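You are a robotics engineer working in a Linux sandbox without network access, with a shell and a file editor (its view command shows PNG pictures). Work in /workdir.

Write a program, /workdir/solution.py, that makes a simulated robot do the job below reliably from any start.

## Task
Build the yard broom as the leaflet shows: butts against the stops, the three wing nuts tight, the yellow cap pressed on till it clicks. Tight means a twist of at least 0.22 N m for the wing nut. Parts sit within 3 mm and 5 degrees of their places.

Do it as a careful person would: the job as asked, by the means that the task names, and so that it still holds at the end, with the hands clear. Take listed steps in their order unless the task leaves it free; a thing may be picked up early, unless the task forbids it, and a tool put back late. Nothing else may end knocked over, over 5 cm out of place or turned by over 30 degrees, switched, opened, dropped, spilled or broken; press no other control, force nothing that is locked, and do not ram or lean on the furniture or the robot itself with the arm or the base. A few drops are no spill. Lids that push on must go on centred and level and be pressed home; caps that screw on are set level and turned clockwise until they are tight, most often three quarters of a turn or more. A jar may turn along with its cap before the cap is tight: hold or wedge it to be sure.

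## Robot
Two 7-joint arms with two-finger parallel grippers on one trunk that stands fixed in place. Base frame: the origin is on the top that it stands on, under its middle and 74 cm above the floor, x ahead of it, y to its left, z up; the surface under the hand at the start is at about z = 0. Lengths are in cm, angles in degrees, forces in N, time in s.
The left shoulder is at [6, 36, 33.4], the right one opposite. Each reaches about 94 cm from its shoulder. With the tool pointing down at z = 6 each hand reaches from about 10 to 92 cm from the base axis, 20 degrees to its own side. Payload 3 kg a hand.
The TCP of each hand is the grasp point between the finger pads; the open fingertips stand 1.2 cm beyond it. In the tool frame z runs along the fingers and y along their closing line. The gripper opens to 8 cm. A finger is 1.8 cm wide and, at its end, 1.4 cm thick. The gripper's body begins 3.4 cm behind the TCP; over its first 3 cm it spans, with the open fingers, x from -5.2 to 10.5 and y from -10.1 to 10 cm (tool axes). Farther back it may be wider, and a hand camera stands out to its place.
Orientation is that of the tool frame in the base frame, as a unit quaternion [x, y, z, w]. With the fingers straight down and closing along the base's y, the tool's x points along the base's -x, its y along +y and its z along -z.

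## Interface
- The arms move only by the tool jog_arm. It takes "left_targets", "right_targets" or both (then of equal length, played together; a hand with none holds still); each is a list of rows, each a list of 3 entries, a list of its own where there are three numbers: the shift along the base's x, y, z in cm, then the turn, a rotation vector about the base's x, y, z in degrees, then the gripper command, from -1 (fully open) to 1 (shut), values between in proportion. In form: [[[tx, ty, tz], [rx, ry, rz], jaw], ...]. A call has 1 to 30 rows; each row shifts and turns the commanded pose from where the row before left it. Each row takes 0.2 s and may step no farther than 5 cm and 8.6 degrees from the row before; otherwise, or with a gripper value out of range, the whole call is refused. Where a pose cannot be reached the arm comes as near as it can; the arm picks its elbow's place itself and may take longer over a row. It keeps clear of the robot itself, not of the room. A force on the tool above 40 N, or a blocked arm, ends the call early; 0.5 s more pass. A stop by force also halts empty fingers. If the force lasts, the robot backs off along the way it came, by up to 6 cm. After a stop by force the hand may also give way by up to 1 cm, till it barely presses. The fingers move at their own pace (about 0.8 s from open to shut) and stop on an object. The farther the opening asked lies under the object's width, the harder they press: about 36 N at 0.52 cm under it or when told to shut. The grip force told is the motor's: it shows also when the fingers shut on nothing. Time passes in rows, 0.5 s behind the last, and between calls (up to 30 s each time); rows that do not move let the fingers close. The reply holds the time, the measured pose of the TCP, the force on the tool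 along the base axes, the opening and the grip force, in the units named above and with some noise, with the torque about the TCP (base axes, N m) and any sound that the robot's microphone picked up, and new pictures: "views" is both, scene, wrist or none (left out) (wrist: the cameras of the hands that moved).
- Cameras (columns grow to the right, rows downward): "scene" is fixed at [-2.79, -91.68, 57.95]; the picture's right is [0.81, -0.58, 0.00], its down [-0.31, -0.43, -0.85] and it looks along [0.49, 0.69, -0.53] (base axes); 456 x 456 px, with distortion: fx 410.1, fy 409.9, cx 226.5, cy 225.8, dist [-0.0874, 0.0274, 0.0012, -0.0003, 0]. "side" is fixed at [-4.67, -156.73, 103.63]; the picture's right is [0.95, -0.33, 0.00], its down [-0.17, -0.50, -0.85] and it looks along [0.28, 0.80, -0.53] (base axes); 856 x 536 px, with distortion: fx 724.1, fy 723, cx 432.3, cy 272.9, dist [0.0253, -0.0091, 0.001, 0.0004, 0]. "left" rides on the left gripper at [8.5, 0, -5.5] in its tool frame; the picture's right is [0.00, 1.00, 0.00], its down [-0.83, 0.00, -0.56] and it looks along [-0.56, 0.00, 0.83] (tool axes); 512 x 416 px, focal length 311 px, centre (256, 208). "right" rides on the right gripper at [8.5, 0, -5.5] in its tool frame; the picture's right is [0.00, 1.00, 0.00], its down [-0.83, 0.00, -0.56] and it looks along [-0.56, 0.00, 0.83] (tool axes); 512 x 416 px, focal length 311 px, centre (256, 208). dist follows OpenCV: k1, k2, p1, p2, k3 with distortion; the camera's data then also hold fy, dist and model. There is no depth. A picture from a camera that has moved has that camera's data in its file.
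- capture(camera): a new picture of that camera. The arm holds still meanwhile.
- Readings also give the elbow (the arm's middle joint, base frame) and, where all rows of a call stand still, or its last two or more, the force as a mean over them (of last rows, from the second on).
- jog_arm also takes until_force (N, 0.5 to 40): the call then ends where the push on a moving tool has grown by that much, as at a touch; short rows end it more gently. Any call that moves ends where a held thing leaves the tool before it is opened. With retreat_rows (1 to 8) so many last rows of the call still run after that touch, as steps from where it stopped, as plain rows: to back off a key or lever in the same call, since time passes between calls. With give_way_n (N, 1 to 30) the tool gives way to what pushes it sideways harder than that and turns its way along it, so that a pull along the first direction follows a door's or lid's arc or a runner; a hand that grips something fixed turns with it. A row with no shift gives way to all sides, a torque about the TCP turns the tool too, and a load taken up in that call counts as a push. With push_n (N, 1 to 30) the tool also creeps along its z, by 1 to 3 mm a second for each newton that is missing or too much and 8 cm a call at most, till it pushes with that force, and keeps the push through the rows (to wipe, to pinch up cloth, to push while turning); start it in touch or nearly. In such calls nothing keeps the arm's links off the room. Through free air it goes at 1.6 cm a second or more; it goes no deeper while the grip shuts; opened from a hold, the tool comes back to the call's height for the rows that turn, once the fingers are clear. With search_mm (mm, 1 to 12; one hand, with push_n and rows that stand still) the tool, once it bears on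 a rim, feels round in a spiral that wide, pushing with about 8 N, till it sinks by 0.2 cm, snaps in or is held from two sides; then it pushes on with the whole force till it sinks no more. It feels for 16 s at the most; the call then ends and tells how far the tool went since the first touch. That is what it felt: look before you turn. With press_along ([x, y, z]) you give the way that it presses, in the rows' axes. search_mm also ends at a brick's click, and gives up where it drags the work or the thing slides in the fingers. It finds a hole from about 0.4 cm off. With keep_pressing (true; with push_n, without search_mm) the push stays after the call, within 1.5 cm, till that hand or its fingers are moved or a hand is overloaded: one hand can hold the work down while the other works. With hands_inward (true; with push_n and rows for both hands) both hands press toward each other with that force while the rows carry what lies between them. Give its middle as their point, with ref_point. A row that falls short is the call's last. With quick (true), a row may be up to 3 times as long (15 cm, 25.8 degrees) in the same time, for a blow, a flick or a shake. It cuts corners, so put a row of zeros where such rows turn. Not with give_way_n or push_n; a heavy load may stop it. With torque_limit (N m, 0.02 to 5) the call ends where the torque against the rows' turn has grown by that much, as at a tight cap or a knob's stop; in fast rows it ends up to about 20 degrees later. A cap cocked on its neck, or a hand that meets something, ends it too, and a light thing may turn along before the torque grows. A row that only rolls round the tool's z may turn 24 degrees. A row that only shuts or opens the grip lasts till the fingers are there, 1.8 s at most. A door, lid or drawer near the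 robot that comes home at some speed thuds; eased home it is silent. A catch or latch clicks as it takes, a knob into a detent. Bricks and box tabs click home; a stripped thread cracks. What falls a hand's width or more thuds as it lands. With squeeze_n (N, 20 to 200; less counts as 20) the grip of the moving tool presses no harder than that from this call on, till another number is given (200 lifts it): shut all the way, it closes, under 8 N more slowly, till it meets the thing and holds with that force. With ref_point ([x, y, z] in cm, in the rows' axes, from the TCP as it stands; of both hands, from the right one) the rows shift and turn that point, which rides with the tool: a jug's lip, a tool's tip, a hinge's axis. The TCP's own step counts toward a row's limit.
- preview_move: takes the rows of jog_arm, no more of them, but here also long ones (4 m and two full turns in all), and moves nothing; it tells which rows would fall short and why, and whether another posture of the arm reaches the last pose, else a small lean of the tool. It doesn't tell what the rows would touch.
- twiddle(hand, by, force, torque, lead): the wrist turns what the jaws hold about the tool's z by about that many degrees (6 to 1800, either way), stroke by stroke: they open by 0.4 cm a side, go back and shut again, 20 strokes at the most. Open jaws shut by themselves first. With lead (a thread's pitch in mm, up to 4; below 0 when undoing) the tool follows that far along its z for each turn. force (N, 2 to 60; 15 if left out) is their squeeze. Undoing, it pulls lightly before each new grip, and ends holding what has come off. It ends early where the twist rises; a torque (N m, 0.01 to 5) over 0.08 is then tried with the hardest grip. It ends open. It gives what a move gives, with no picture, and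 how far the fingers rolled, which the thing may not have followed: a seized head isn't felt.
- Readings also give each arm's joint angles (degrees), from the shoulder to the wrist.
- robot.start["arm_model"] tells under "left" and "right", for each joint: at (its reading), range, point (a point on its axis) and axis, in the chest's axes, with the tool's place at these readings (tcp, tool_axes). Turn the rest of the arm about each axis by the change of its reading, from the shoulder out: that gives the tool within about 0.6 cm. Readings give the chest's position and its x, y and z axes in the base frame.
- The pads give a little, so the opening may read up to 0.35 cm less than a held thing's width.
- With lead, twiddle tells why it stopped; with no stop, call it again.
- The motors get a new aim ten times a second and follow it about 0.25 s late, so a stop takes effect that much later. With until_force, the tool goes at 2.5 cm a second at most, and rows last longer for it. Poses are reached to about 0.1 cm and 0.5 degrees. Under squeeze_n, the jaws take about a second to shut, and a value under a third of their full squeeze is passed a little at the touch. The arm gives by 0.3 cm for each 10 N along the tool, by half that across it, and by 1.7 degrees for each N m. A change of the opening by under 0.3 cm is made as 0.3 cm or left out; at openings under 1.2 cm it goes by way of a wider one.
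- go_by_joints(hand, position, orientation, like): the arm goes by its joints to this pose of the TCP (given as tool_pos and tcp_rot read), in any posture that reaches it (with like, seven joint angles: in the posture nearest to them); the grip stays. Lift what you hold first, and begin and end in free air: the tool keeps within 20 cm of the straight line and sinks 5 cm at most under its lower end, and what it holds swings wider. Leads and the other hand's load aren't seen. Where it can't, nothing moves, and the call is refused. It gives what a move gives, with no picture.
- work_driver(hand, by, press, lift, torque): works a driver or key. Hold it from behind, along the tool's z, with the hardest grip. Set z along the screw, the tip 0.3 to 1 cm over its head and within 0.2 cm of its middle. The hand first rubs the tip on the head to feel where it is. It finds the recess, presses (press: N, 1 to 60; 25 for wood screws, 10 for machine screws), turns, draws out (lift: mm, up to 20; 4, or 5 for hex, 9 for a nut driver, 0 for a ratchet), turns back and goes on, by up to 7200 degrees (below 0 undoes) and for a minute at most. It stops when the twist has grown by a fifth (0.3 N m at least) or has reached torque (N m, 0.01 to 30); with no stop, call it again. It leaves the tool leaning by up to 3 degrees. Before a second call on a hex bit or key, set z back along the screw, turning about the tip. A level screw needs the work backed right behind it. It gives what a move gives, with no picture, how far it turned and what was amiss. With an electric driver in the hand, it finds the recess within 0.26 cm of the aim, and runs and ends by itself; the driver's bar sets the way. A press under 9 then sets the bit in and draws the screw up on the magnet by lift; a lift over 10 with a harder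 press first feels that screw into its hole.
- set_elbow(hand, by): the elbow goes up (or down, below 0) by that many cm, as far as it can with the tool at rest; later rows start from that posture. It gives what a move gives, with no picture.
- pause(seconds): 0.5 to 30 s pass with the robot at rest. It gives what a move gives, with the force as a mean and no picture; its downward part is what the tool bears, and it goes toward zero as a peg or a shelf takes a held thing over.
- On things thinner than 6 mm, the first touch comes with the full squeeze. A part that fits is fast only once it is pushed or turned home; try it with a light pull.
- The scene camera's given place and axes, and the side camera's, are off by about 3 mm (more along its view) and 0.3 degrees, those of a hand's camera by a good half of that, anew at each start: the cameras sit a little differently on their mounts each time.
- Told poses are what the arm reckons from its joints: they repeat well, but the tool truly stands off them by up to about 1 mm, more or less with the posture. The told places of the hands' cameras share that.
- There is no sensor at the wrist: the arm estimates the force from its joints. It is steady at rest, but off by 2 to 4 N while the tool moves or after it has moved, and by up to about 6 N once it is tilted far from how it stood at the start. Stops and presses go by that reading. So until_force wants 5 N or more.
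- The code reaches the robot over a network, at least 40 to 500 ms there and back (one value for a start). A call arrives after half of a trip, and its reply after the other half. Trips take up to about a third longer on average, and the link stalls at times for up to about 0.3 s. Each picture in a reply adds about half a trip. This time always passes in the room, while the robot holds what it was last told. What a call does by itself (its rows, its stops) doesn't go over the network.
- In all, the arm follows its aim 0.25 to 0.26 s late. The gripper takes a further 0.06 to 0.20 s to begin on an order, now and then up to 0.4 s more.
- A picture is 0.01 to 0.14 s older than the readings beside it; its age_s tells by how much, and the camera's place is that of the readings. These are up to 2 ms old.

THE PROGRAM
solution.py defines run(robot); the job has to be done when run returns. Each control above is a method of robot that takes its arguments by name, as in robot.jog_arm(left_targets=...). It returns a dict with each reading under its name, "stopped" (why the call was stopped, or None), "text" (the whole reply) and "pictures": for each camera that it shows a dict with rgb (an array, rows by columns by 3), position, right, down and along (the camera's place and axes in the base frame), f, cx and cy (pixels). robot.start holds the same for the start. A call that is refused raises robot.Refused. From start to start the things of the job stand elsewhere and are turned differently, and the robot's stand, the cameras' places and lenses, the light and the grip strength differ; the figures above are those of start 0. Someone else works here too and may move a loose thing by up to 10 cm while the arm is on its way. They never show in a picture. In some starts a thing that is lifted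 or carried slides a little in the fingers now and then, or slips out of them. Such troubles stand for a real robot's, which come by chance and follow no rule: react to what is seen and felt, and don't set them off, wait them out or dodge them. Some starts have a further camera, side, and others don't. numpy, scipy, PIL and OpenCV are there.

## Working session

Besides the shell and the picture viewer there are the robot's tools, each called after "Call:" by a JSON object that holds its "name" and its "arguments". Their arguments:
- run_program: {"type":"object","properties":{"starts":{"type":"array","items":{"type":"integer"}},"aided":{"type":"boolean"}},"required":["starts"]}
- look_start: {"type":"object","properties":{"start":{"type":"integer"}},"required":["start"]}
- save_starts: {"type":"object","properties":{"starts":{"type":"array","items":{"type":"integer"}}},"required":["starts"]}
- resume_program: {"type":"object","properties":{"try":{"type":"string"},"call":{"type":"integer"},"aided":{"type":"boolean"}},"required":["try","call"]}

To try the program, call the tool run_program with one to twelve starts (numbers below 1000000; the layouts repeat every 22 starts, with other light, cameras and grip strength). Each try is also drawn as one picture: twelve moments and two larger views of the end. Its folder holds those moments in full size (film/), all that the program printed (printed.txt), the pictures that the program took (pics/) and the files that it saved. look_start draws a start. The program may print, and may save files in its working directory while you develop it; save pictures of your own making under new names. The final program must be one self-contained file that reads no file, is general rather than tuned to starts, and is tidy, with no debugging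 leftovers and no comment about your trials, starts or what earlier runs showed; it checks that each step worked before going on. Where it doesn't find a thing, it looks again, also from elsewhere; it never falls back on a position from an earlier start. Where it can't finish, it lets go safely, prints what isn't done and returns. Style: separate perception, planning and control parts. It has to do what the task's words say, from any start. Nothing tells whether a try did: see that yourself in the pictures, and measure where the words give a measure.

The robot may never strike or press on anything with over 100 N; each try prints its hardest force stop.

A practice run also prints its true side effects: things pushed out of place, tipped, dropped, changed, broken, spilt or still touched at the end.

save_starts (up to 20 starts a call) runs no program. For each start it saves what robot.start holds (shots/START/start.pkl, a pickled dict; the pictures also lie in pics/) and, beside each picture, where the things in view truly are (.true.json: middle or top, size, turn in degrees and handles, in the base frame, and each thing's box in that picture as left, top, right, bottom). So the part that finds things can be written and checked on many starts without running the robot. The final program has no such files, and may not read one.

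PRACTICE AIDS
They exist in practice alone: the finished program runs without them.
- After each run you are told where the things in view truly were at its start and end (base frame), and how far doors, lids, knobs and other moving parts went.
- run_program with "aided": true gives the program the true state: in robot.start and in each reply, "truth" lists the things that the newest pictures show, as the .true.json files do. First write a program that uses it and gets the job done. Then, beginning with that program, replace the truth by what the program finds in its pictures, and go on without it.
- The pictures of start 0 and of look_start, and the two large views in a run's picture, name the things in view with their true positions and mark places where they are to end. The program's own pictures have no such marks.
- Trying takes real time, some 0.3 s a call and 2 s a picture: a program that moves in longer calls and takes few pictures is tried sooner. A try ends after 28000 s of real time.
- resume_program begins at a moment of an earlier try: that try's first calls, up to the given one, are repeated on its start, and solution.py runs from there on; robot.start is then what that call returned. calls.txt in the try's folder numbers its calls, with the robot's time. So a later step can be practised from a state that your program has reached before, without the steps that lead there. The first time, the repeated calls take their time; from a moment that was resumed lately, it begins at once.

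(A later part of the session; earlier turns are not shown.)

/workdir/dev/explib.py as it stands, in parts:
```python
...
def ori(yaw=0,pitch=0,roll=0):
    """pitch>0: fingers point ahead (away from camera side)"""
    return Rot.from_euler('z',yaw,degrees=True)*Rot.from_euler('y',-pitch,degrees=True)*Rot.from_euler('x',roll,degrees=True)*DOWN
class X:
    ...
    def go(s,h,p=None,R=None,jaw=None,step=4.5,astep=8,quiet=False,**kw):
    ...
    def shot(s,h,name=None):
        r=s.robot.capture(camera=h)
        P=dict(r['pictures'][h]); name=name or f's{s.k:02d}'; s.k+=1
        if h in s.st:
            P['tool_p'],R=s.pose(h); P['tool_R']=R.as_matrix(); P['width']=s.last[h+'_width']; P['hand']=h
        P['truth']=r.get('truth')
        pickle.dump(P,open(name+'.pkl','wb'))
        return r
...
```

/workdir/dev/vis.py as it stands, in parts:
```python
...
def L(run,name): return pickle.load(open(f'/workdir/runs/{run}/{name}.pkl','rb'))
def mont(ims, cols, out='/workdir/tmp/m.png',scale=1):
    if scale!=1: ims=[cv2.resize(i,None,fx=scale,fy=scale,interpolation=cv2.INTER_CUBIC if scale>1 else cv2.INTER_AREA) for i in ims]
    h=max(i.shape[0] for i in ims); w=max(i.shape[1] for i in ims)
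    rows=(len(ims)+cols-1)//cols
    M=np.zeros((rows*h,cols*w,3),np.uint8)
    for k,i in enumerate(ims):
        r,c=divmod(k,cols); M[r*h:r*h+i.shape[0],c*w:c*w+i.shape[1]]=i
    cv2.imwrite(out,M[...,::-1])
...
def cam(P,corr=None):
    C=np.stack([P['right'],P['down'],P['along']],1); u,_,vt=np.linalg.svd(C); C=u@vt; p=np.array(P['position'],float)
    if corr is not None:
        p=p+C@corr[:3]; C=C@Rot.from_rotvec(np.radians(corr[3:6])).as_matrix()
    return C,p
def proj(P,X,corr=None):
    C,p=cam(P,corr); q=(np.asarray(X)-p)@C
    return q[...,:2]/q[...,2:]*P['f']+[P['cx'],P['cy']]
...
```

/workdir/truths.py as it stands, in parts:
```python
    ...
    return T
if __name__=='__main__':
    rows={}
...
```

View /workdir/tmp/m.png

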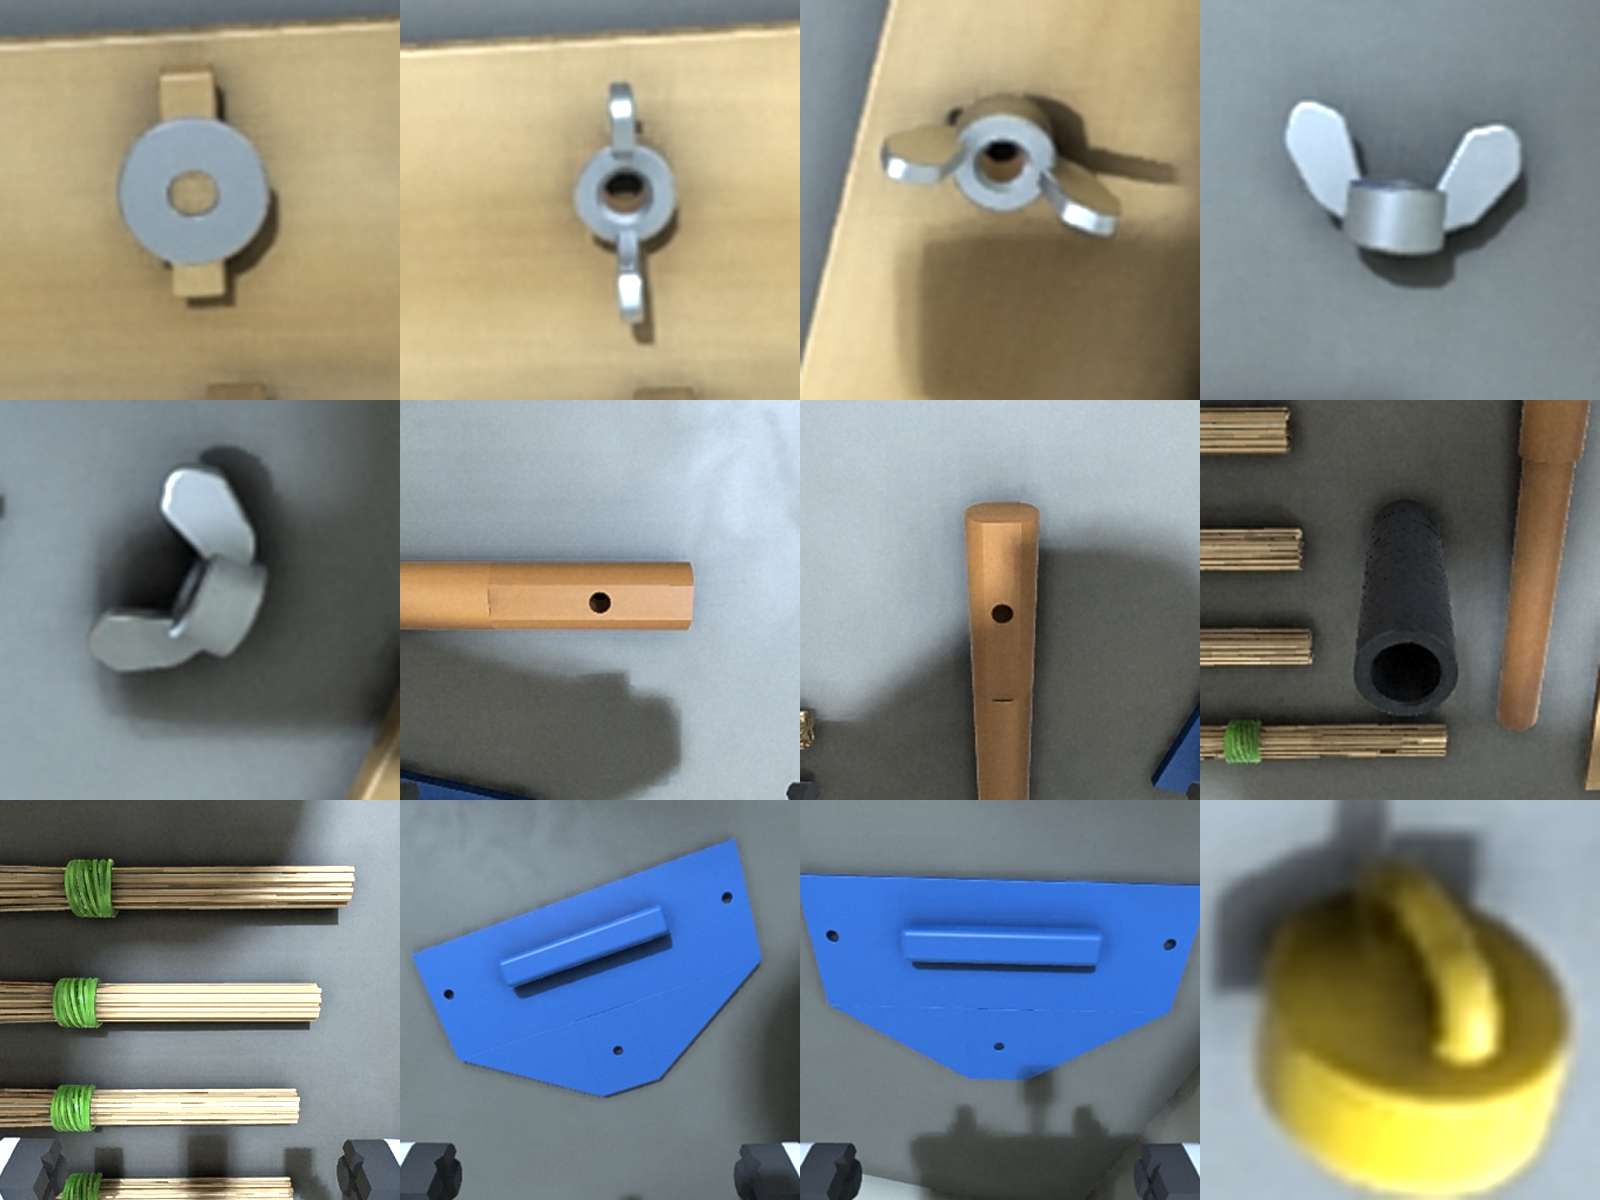

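```bash
cd /workdir
cat > solution.py <<'E'
import sys; sys.path.insert(0,'/workdir/dev')
from explib import *
def run(robot):
    sys.stdout=open('log.txt','w',buffering=1)
    x=X(robot)
    yl=x.st['left'][0][1]; yr=x.st['right'][0][1]
    x.go('left',[50,max(yl,25),36],ori(0,0))
    x.go('right',[58,yr-6,36],ori(0,-25)); x.shot('right','sv0')
    x.go('right',[30,yr-6,36],ori(0,-30)); x.shot('right','sv1')
    x.go('left',[40,max(yl+5,36),36],ori(0,-10))
    x.go('right',[30,yr+16,36],ori(0,-30)); x.shot('right','sv2')
    x.go('right',[58,yr+16,36],ori(0,-25)); x.shot('right','sv3')
    x.go('right',[45,min(yr,-25),36],ori(0,-10))
    x.go('left',[60,yl-6,36],ori(0,-25)); x.shot('left','sv4')
    x.go('left',[32,yl-6,36],ori(0,-30)); x.shot('left','sv5')
    x.go('left',[36,yl+10,36],ori(0,-30,12)); x.shot('left','sv6')
    x.go('left',[62,yl+10,36],ori(0,-25,12)); x.shot('left','sv7')
    sys.stdout=sys.__stdout__
E
```

```text
(no output)
```

Call:
{"name": "run_program", "arguments": {"starts": [1,2,3,6,7,10,12,16], "aided": true}}

```text
start 1: the program ran to its end; ended at 21 s after 19 calls; force stops 0; side effects: none; picture: runs/005_start1/film.png
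truly, at the start (base frame, cm): grooved broom shell middle [31.4, 47.1, 2.4], turned 158.0 degrees; broom bundle middle [12.4, -1.6, 1.2], turned -107.0 degrees; broom bundle middle [24.5, -5.4, 1.2], turned -91.0 degrees; broom bundle middle [31.6, -1.0, 1.2], turned -90.0 degrees; broom bundle middle [36.4, -1.0, 1.2], turned -90.0 degrees; broom bundle middle [41.2, -1.0, 1.2], turned -90.0 degrees; broom bundle middle [46.0, -1.0, 1.2], turned -90.0 degrees; broom bundle middle [50.8, -1.0, 1.2], turned -90.0 degrees; broom bundle middle [60.0, -0.6, 1.2], turned -94.0 degrees; broom handle middle [37.0, 28.1, 1.2], turned 179.0 degrees; handle grip middle [16.5, 24.3, 5.5], turned -122.0 degrees; clamp bar middle [53.9, 45.3, 2.2], turned -1.0 degrees; broom head cover middle [55.1, 74.4, 1.1], turned -68.0 degrees; washer middle [48.6, 57.0, 1.8], turned 89.0 degrees; washer middle [48.5, 52.0, 1.8], turned 89.0 degrees; washer middle [48.4, 47.0, 1.8], turned 89.0 degrees
truly, at the end (base frame, cm): grooved broom shell middle [31.4, 47.1, 2.4], turned 158.0 degrees; broom bundle middle [12.4, -1.6, 1.2], turned -107.0 degrees; broom bundle middle [24.5, -5.4, 1.2], turned -91.0 degrees; broom bundle middle [31.6, -1.0, 1.2], turned -90.0 degrees; broom bundle middle [36.4, -1.0, 1.2], turned -90.0 degrees; broom bundle middle [41.2, -1.0, 1.2], turned -90.0 degrees; broom bundle middle [46.0, -1.0, 1.2], turned -90.0 degrees; broom bundle middle [50.8, -1.0, 1.2], turned -90.0 degrees; broom bundle middle [60.0, -0.6, 1.2], turned -94.0 degrees; broom handle middle [37.0, 28.1, 1.2], turned 179.0 degrees; handle grip middle [16.5, 24.3, 5.5], turned -122.0 degrees; clamp bar middle [53.9, 45.3, 2.2], turned -1.0 degrees; broom head cover middle [55.1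, 74.4, 1.1], turned -68.0 degrees; washer middle [48.6, 57.0, 1.8], turned 89.0 degrees; washer middle [48.5, 52.0, 1.8], turned 89.0 degrees; washer middle [48.4, 47.0, 1.8], turned 89.0 degrees

start 2: the program ran to its end; ended at 22 s after 19 calls; force stops 0; side effects: none; picture: runs/005_start2/film.png
truly, at the start (base frame, cm): grooved broom shell middle [31.6, 27.9, 2.4], turned -100.0 degrees; broom bundle middle [15.1, -12.5, 1.2], turned -68.0 degrees; broom bundle middle [26.8, -21.0, 1.2], turned -90.0 degrees; broom bundle middle [31.6, -21.0, 1.2], turned -90.0 degrees; broom bundle middle [36.4, -21.0, 1.2], turned -90.0 degrees; broom bundle middle [41.2, -21.0, 1.2], turned -90.0 degrees; broom bundle middle [46.0, -21.0, 1.2], turned -90.0 degrees; broom bundle middle [50.7, -21.6, 1.2], turned -91.0 degrees; broom bundle middle [60.5, -16.3, 1.2], turned -85.0 degrees; broom handle middle [28.5, 13.3, 1.2], turned 179.0 degrees; handle grip middle [69.3, -12.2, 5.5], turned 17.0 degrees; clamp bar middle [55.8, 28.2, 2.2], turned 2.0 degrees; broom head cover middle [62.8, 56.3, 1.1], turned 98.0 degrees; washer middle [49.8, 39.6, 1.8], turned 92.0 degrees; washer middle [50.0, 34.6, 1.8], turned 92.0 degrees; washer middle [50.1, 29.6, 1.8], turned 92.0 degrees
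truly, at the end (base frame, cm): grooved broom shell middle [31.6, 27.9, 2.4], turned -100.0 degrees; broom bundle middle [15.1, -12.5, 1.2], turned -68.0 degrees; broom bundle middle [26.8, -21.0, 1.2], turned -90.0 degrees; broom bundle middle [31.6, -21.0, 1.2], turned -90.0 degrees; broom bundle middle [36.4, -21.0, 1.2], turned -90.0 degrees; broom bundle middle [41.2, -21.0, 1.2], turned -90.0 degrees; broom bundle middle [46.0, -21.0, 1.2], turned -90.0 degrees; broom bundle middle [50.7, -21.6, 1.2], turned -91.0 degrees; broom bundle middle [60.5, -16.3, 1.2], turned -85.0 degrees; broom handle middle [28.5, 13.3, 1.2], turned 179.0 degrees; handle grip middle [69.3, -12.2, 5.5], turned 17.0 degrees; clamp bar middle [55.8, 28.2, 2.2], turned 2.0 degrees; broom head cover middle [62.8, 56.3, 1.1], turned 98.0 degrees; washer middle [49.8, 39.6, 1.8], turned 92.0 degrees; washer middle [50.0, 34.6, 1.8], turned 92.0 degrees; washer middle [50.1, 29.6, 1.8], turned 92.0 degrees

start 3: the program ran to its end; ended at 24 s after 19 calls; force stops 0; side effects: none; picture: runs/005_start3/film.png
truly, at the start (base frame, cm): grooved broom shell middle [26.3, 39.4, 2.4], turned -166.0 degrees; broom bundle middle [16.8, -5.7, 1.2], turned -91.0 degrees; broom bundle middle [25.8, -10.7, 1.2], turned -92.0 degrees; broom bundle middle [31.6, -11.0, 1.2], turned -90.0 degrees; broom bundle middle [36.4, -11.0, 1.2], turned -90.0 degrees; broom bundle middle [41.2, -11.0, 1.2], turned -90.0 degrees; broom bundle middle [46.0, -11.0, 1.2], turned -90.0 degrees; broom bundle middle [50.8, -11.0, 1.2], turned -90.0 degrees; broom bundle middle [56.6, -11.6, 1.2], turned -94.0 degrees; broom handle middle [27.1, 18.2, 1.2], turned 180.0 degrees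; handle grip middle [63.1, -1.9, 5.5], turned -137.0 degrees; clamp bar middle [52.8, 38.0, 2.2], turned 8.0 degrees; broom head cover middle [55.3, 66.3, 1.1], turned 121.0 degrees; washer middle [45.7, 48.6, 1.8], turned 98.0 degrees; washer middle [46.4, 43.7, 1.8], turned 98.0 degrees; washer middle [47.0, 38.7, 1.8], turned 98.0 degrees
truly, at the end (base frame, cm): grooved broom shell middle [26.3, 39.4, 2.4], turned -166.0 degrees; broom bundle middle [16.8, -5.7, 1.2], turned -91.0 degrees; broom bundle middle [25.8, -10.7, 1.2], turned -92.0 degrees; broom bundle middle [31.6, -11.0, 1.2], turned -90.0 degrees; broom bundle middle [36.4, -11.0, 1.2], turned -90.0 degrees; broom bundle middle [41.2, -11.0, 1.2], turned -90.0 degrees; broom bundle middle [46.0, -11.0, 1.2], turned -90.0 degrees; broom bundle middle [50.8, -11.0, 1.2], turned -90.0 degrees; broom bundle middle [56.6, -11.6, 1.2], turned -94.0 degrees; broom handle middle [27.1, 18.2, 1.2], turned 180.0 degrees; handle grip middle [63.1, -1.9, 5.5], turned -137.0 degrees; clamp bar middle [52.8, 38.0, 2.2], turned 8.0 degrees; broom head cover middle [55.3, 66.3, 1.1], turned 121.0 degrees; washer middle [45.7, 48.6, 1.8], turned 98.0 degrees; washer middle [46.4, 43.7, 1.8], turned 98.0 degrees; washer middle [47.0, 38.7, 1.8], turned 98.0 degrees

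start 6: the program ran to its end; ended at 28 s after 19 calls; force stops 0; side effects: none; picture: runs/005_start6/film.png
truly, at the start (base frame, cm): grooved broom shell middle [25.6, 5.3, 2.4], turned -89.0 degrees; broom bundle middle [17.5, -38.0, 1.2], turned -85.0 degrees; broom bundle middle [25.5, -41.5, 1.2], turned -87.0 degrees; broom bundle middle [31.6, -41.0, 1.2], turned -90.0 degrees; broom bundle middle [36.4, -41.0, 1.2], turned -90.0 degrees; broom bundle middle [41.2, -41.0, 1.2], turned -90.0 degrees; broom bundle middle [46.0, -41.0, 1.2], turned -90.0 degrees; broom bundle middle [50.8, -41.0, 1.2], turned -90.0 degrees; broom bundle middle [60.8, -34.1, 1.2], turned -88.0 degrees; broom handle middle [33.6, -12.3, 1.2], turned -179.0 degrees; handle grip middle [27.8, -18.2, 5.5], turned -27.0 degrees; clamp bar middle [56.7, 7.6, 2.2], turned -12.0 degrees; broom head cover middle [54.7, 32.1, 1.1], turned -89.0 degrees; washer middle [53.7, 20.0, 1.8], turned 78.0 degrees; washer middle [52.6, 15.1, 1.8], turned 78.0 degrees; washer middle [51.6, 10.3, 1.8], turned 78.0 degrees
truly, at the end (base frame, cm): grooved broom shell middle [25.6, 5.3, 2.4], turned -89.0 degrees; broom bundle middle [17.5, -38.0, 1.2], turned -85.0 degrees; broom bundle middle [25.5, -41.5, 1.2], turned -87.0 degrees; broom bundle middle [31.6, -41.0, 1.2], turned -90.0 degrees; broom bundle middle [36.4, -41.0, 1.2], turned -90.0 degrees; broom bundle middle [41.2, -41.0, 1.2], turned -90.0 degrees; broom bundle middle [46.0, -41.0, 1.2], turned -90.0 degrees; broom bundle middle [50.8, -41.0, 1.2], turned -90.0 degrees; broom bundle middle [60.8, -34.1, 1.2], turned -88.0 degrees; broom handle middle [33.6, -12.3, 1.2], turned -179.0 degrees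; handle grip middle [27.8, -18.2, 5.5], turned -27.0 degrees; clamp bar middle [56.7, 7.6, 2.2], turned -12.0 degrees; broom head cover middle [54.7, 32.1, 1.1], turned -89.0 degrees; washer middle [53.7, 20.0, 1.8], turned 78.0 degrees; washer middle [52.6, 15.1, 1.8], turned 78.0 degrees; washer middle [51.6, 10.3, 1.8], turned 78.0 degrees

start 7: the program ran to its end; ended at 27 s after 19 calls; force stops 0; side effects: none; picture: runs/005_start7/film.png
truly, at the start (base frame, cm): grooved broom shell middle [35.0, 16.7, 2.4], turned -179.0 degrees; broom bundle middle [18.4, -27.1, 1.2], turned -92.0 degrees; broom bundle middle [24.3, -29.0, 1.2], turned -88.0 degrees; broom bundle middle [31.6, -31.0, 1.2], turned -90.0 degrees; broom bundle middle [36.4, -31.0, 1.2], turned -90.0 degrees; broom bundle middle [41.2, -31.0, 1.2], turned -90.0 degrees; broom bundle middle [46.0, -31.0, 1.2], turned -90.0 degrees; broom bundle middle [50.8, -31.0, 1.2], turned -90.0 degrees; broom bundle middle [60.1, -34.1, 1.2], turned -85.0 degrees; broom handle middle [38.5, -3.5, 1.2], turned -180.0 degrees; handle grip middle [10.5, -11.5, 5.5], turned -150.0 degrees; clamp bar middle [55.0, 13.4, 2.2], turned -3.0 degrees; broom head cover middle [51.2, 42.5, 1.1], turned -87.0 degrees; hanging cap middle [43.0, -8.7, 1.4], turned -58.0 degrees; wing nut middle [49.2, 10.7, 1.8], turned -3.0 degrees; wing nut middle [61.1, 22.3, 0.7], turned 23.0 degrees
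truly, at the end (base frame, cm): grooved broom shell middle [35.0, 16.7, 2.4], turned -179.0 degrees; broom bundle middle [18.4, -27.1, 1.2], turned -92.0 degrees; broom bundle middle [24.3, -29.0, 1.2], turned -88.0 degrees; broom bundle middle [31.6, -31.0, 1.2], turned -90.0 degrees; broom bundle middle [36.4, -31.0, 1.2], turned -90.0 degrees; broom bundle middle [41.2, -31.0, 1.2], turned -90.0 degrees; broom bundle middle [46.0, -31.0, 1.2], turned -90.0 degrees; broom bundle middle [50.8, -31.0, 1.2], turned -90.0 degrees; broom bundle middle [60.1, -34.1, 1.2], turned -85.0 degrees; broom handle middle [38.5, -3.5, 1.2], turned -180.0 degrees; handle grip middle [10.5, -11.5, 5.5], turned -150.0 degrees; clamp bar middle [55.0, 13.4, 2.2], turned -3.0 degrees; broom head cover middle [51.2, 42.5, 1.1], turned -87.0 degrees; washer middle [50.0, 25.2, 1.8], turned 87.0 degrees; washer middle [49.7, 20.2, 1.8], turned 87.0 degrees; washer middle [49.5, 15.2, 1.8], turned 87.0 degrees

start 10: the program ran to its end; ended at 22 s after 19 calls; force stops 0; side effects: none; picture: runs/005_start10/film.png
truly, at the start (base frame, cm): grooved broom shell middle [25.0, 13.2, 2.4], turned 35.0 degrees; broom bundle middle [21.0, -30.9, 1.2], turned -93.0 degrees; broom bundle middle [26.8, -31.0, 1.2], turned -90.0 degrees; broom bundle middle [31.6, -31.0, 1.2], turned -90.0 degrees; broom bundle middle [36.4, -31.0, 1.2], turned -90.0 degrees; broom bundle middle [41.2, -31.0, 1.2], turned -90.0 degrees; broom bundle middle [46.0, -31.0, 1.2], turned -90.0 degrees; broom bundle middle [50.8, -31.0, 1.2], turned -90.0 degrees; broom bundle middle [55.6, -31.0, 1.2], turned -90.0 degrees; broom handle middle [39.8, -4.3, 1.2], turned 179.0 degrees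; handle grip middle [61.0, -29.3, 5.5], turned 21.0 degrees; clamp bar middle [47.6, 13.9, 2.2], turned 1.0 degrees; broom head cover middle [60.0, 44.3, 1.1], turned 24.0 degrees; washer middle [41.7, 25.2, 1.8], turned 91.0 degrees; washer middle [41.8, 20.2, 1.8], turned 91.0 degrees; washer middle [41.9, 15.2, 1.8], turned 91.0 degrees
truly, at the end (base frame, cm): grooved broom shell middle [25.0, 13.2, 2.4], turned 35.0 degrees; broom bundle middle [21.0, -30.9, 1.2], turned -93.0 degrees; broom bundle middle [26.8, -31.0, 1.2], turned -90.0 degrees; broom bundle middle [31.6, -31.0, 1.2], turned -90.0 degrees; broom bundle middle [36.4, -31.0, 1.2], turned -90.0 degrees; broom bundle middle [41.2, -31.0, 1.2], turned -90.0 degrees; broom bundle middle [46.0, -31.0, 1.2], turned -90.0 degrees; broom bundle middle [50.8, -31.0, 1.2], turned -90.0 degrees; broom bundle middle [55.6, -31.0, 1.2], turned -90.0 degrees; broom handle middle [39.8, -4.3, 1.2], turned 179.0 degrees; handle grip middle [61.0, -29.3, 5.5], turned 21.0 degrees; clamp bar middle [47.6, 13.9, 2.2], turned 1.0 degrees; broom head cover middle [60.0, 44.3, 1.1], turned 24.0 degrees; washer middle [41.7, 25.2, 1.8], turned 91.0 degrees; washer middle [41.8, 20.2, 1.8], turned 91.0 degrees; washer middle [41.9, 15.2, 1.8], turned 91.0 degrees

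start 12: the program ran to its end; ended at 25 s after 19 calls; force stops 0; side effects: none; picture: runs/005_start12/film.png
truly, at the start (base frame, cm): grooved broom shell middle [31.5, 6.5, 2.4], turned -19.0 degrees; broom bundle middle [19.3, -45.0, 1.2], turned -96.0 degrees; broom bundle middle [26.4, -42.3, 1.2], turned -90.0 degrees; broom bundle middle [31.6, -41.0, 1.2], turned -90.0 degrees; broom bundle middle [36.4, -41.0, 1.2], turned -90.0 degrees; broom bundle middle [41.3, -38.0, 1.2], turned -90.0 degrees; broom bundle middle [46.0, -41.0, 1.2], turned -90.0 degrees; broom bundle middle [50.8, -41.0, 1.2], turned -90.0 degrees; broom bundle middle [59.6, -35.8, 1.2], turned -90.0 degrees; broom handle middle [28.0, -11.7, 1.2], turned -175.0 degrees; clamp bar middle [55.9, 4.5, 2.2], turned 0.0 degrees; broom head cover middle [33.8, 35.4, 1.1], turned 94.0 degrees; washer middle [50.3, 16.0, 1.8], turned 90.0 degrees; washer middle [50.3, 11.0, 1.8], turned 90.0 degrees; washer middle [50.3, 6.0, 1.8], turned 90.0 degrees; hanging cap middle [30.7, -19.2, 2.2], turned 81.0 degrees
truly, at the end (base frame, cm): grooved broom shell middle [31.5, 6.5, 2.4], turned -19.0 degrees; broom bundle middle [19.3, -45.0, 1.2], turned -96.0 degrees; broom bundle middle [26.4, -42.3, 1.2], turned -90.0 degrees; broom bundle middle [31.6, -41.0, 1.2], turned -90.0 degrees; broom bundle middle [36.4, -41.0, 1.2], turned -90.0 degrees; broom bundle middle [41.3, -38.0, 1.2], turned -90.0 degrees; broom bundle middle [46.0, -41.0, 1.2], turned -90.0 degrees; broom bundle middle [50.8, -41.0, 1.2], turned -90.0 degrees; broom bundle middle [59.6, -35.8, 1.2], turned -90.0 degrees; broom handle middle [28.0, -11.7, 1.2], turned -175.0 degrees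; clamp bar middle [55.9, 4.5, 2.2], turned 0.0 degrees; broom head cover middle [33.8, 35.4, 1.1], turned 94.0 degrees; washer middle [50.3, 16.0, 1.8], turned 90.0 degrees; washer middle [50.3, 11.0, 1.8], turned 90.0 degrees; washer middle [50.3, 6.0, 1.8], turned 90.0 degrees; hanging cap middle [30.7, -19.2, 2.2], turned 81.0 degrees

start 16: the program ran to its end; ended at 21 s after 19 calls; force stops 0; side effects: none; picture: runs/005_start16/film.png
truly, at the start (base frame, cm): grooved broom shell middle [32.3, 43.1, 2.4], turned -54.0 degrees; broom bundle middle [12.1, 0.2, 1.2], turned -86.0 degrees; broom bundle middle [21.7, -1.7, 1.2], turned -87.0 degrees; broom bundle middle [29.6, -1.5, 1.2], turned -84.0 degrees; broom bundle middle [36.4, -1.0, 1.2], turned -90.0 degrees; broom bundle middle [41.2, -1.0, 1.2], turned -90.0 degrees; broom bundle middle [46.0, -1.0, 1.2], turned -90.0 degrees; broom bundle middle [50.8, -1.0, 1.2], turned -90.0 degrees; broom bundle middle [59.3, 4.7, 1.2], turned -85.0 degrees; broom handle middle [39.0, 25.8, 1.2], turned 178.0 degrees; handle grip middle [34.3, 20.2, 5.5], turned -121.0 degrees; clamp bar middle [55.9, 44.5, 2.2], turned 0.0 degrees; broom head cover middle [55.2, 77.0, 1.1], turned -109.0 degrees; washer middle [50.3, 56.0, 1.8], turned 90.0 degrees; washer middle [50.3, 51.0, 1.8], turned 90.0 degrees; washer middle [50.3, 46.0, 1.8], turned 90.0 degrees
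truly, at the end (base frame, cm): grooved broom shell middle [32.3, 43.1, 2.4], turned -54.0 degrees; broom bundle middle [12.1, 0.2, 1.2], turned -86.0 degrees; broom bundle middle [21.7, -1.7, 1.2], turned -87.0 degrees; broom bundle middle [29.6, -1.5, 1.2], turned -84.0 degrees; broom bundle middle [36.4, -1.0, 1.2], turned -90.0 degrees; broom bundle middle [41.2, -1.0, 1.2], turned -90.0 degrees; broom bundle middle [46.0, -1.0, 1.2], turned -90.0 degrees; broom bundle middle [50.8, -1.0, 1.2], turned -90.0 degrees; broom bundle middle [59.3, 4.7, 1.2], turned -85.0 degrees; broom handle middle [39.0, 25.8, 1.2], turned 178.0 degrees; handle grip middle [34.3, 20.2, 5.5], turned -121.0 degrees; clamp bar middle [55.9, 44.5, 2.2], turned 0.0 degrees; broom head cover middle [55.2, 77.0, 1.1], turned -109.0 degrees; washer middle [50.3, 56.0, 1.8], turned 90.0 degrees; washer middle [50.3, 51.0, 1.8], turned 90.0 degrees; washer middle [50.3, 46.0, 1.8], turned 90.0 degrees
```

```bash
ls /workdir/runs
```

```text
003_start0
004_start0
005_start1
005_start10
005_start12
005_start16
005_start2
005_start3
005_start6
005_start7
```

```bash
cd /workdir/dev; cat > mosaic.py <<'E'
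from vis import *
import sys
def mosaic(run,res=0.17):
    Ps=[L(run,f'sv{k}') for k in range(8)]
    yc=Ps[0]['position'][1]
    xs=np.arange(92,-4,-res); ys=np.arange(yc+98,yc-40,-res)
    X=np.stack(np.broadcast_arrays(xs[:,None],ys[None,:],0.0),-1)
    best=np.full(X.shape[:2],1e9); out=np.zeros(X.shape[:2]+(3,),np.uint8)
    for P in Ps:
        uv=proj(P,X).astype(np.float32); u,v=uv[...,0],uv[...,1]
        ok=(u>0)&(u<511)&(v>0)&(v<415)&((v<280)|(abs(u-256)<105))
        d=np.linalg.norm(X-P['position'],axis=-1); d[~ok]=1e9
        im=cv2.remap(P['rgb'],u,v,cv2.INTER_LINEAR); m=d<best; out[m]=im[m]; best[m]=d[m]
    for y in range(-80,110,10):
        u=int((ys[0]-y)/res); cv2.putText(out,str(y),(u-8,out.shape[0]-4),0,0.4,(255,255,0),1)
    for x in range(0,90,10):
        v=int((xs[0]-x)/res); cv2.putText(out,str(x),(0,v+4),0,0.4,(255,255,0),1)
    cv2.putText(out,run,(30,20),0,0.6,(255,0,0),2)
    return out
if __name__=='__main__':
    mont([mosaic(f'005_start{s}') for s in (1,2,3,6,7,10,12,16)],2)
E
python3 mosaic.py
```

```text
(no output)
```

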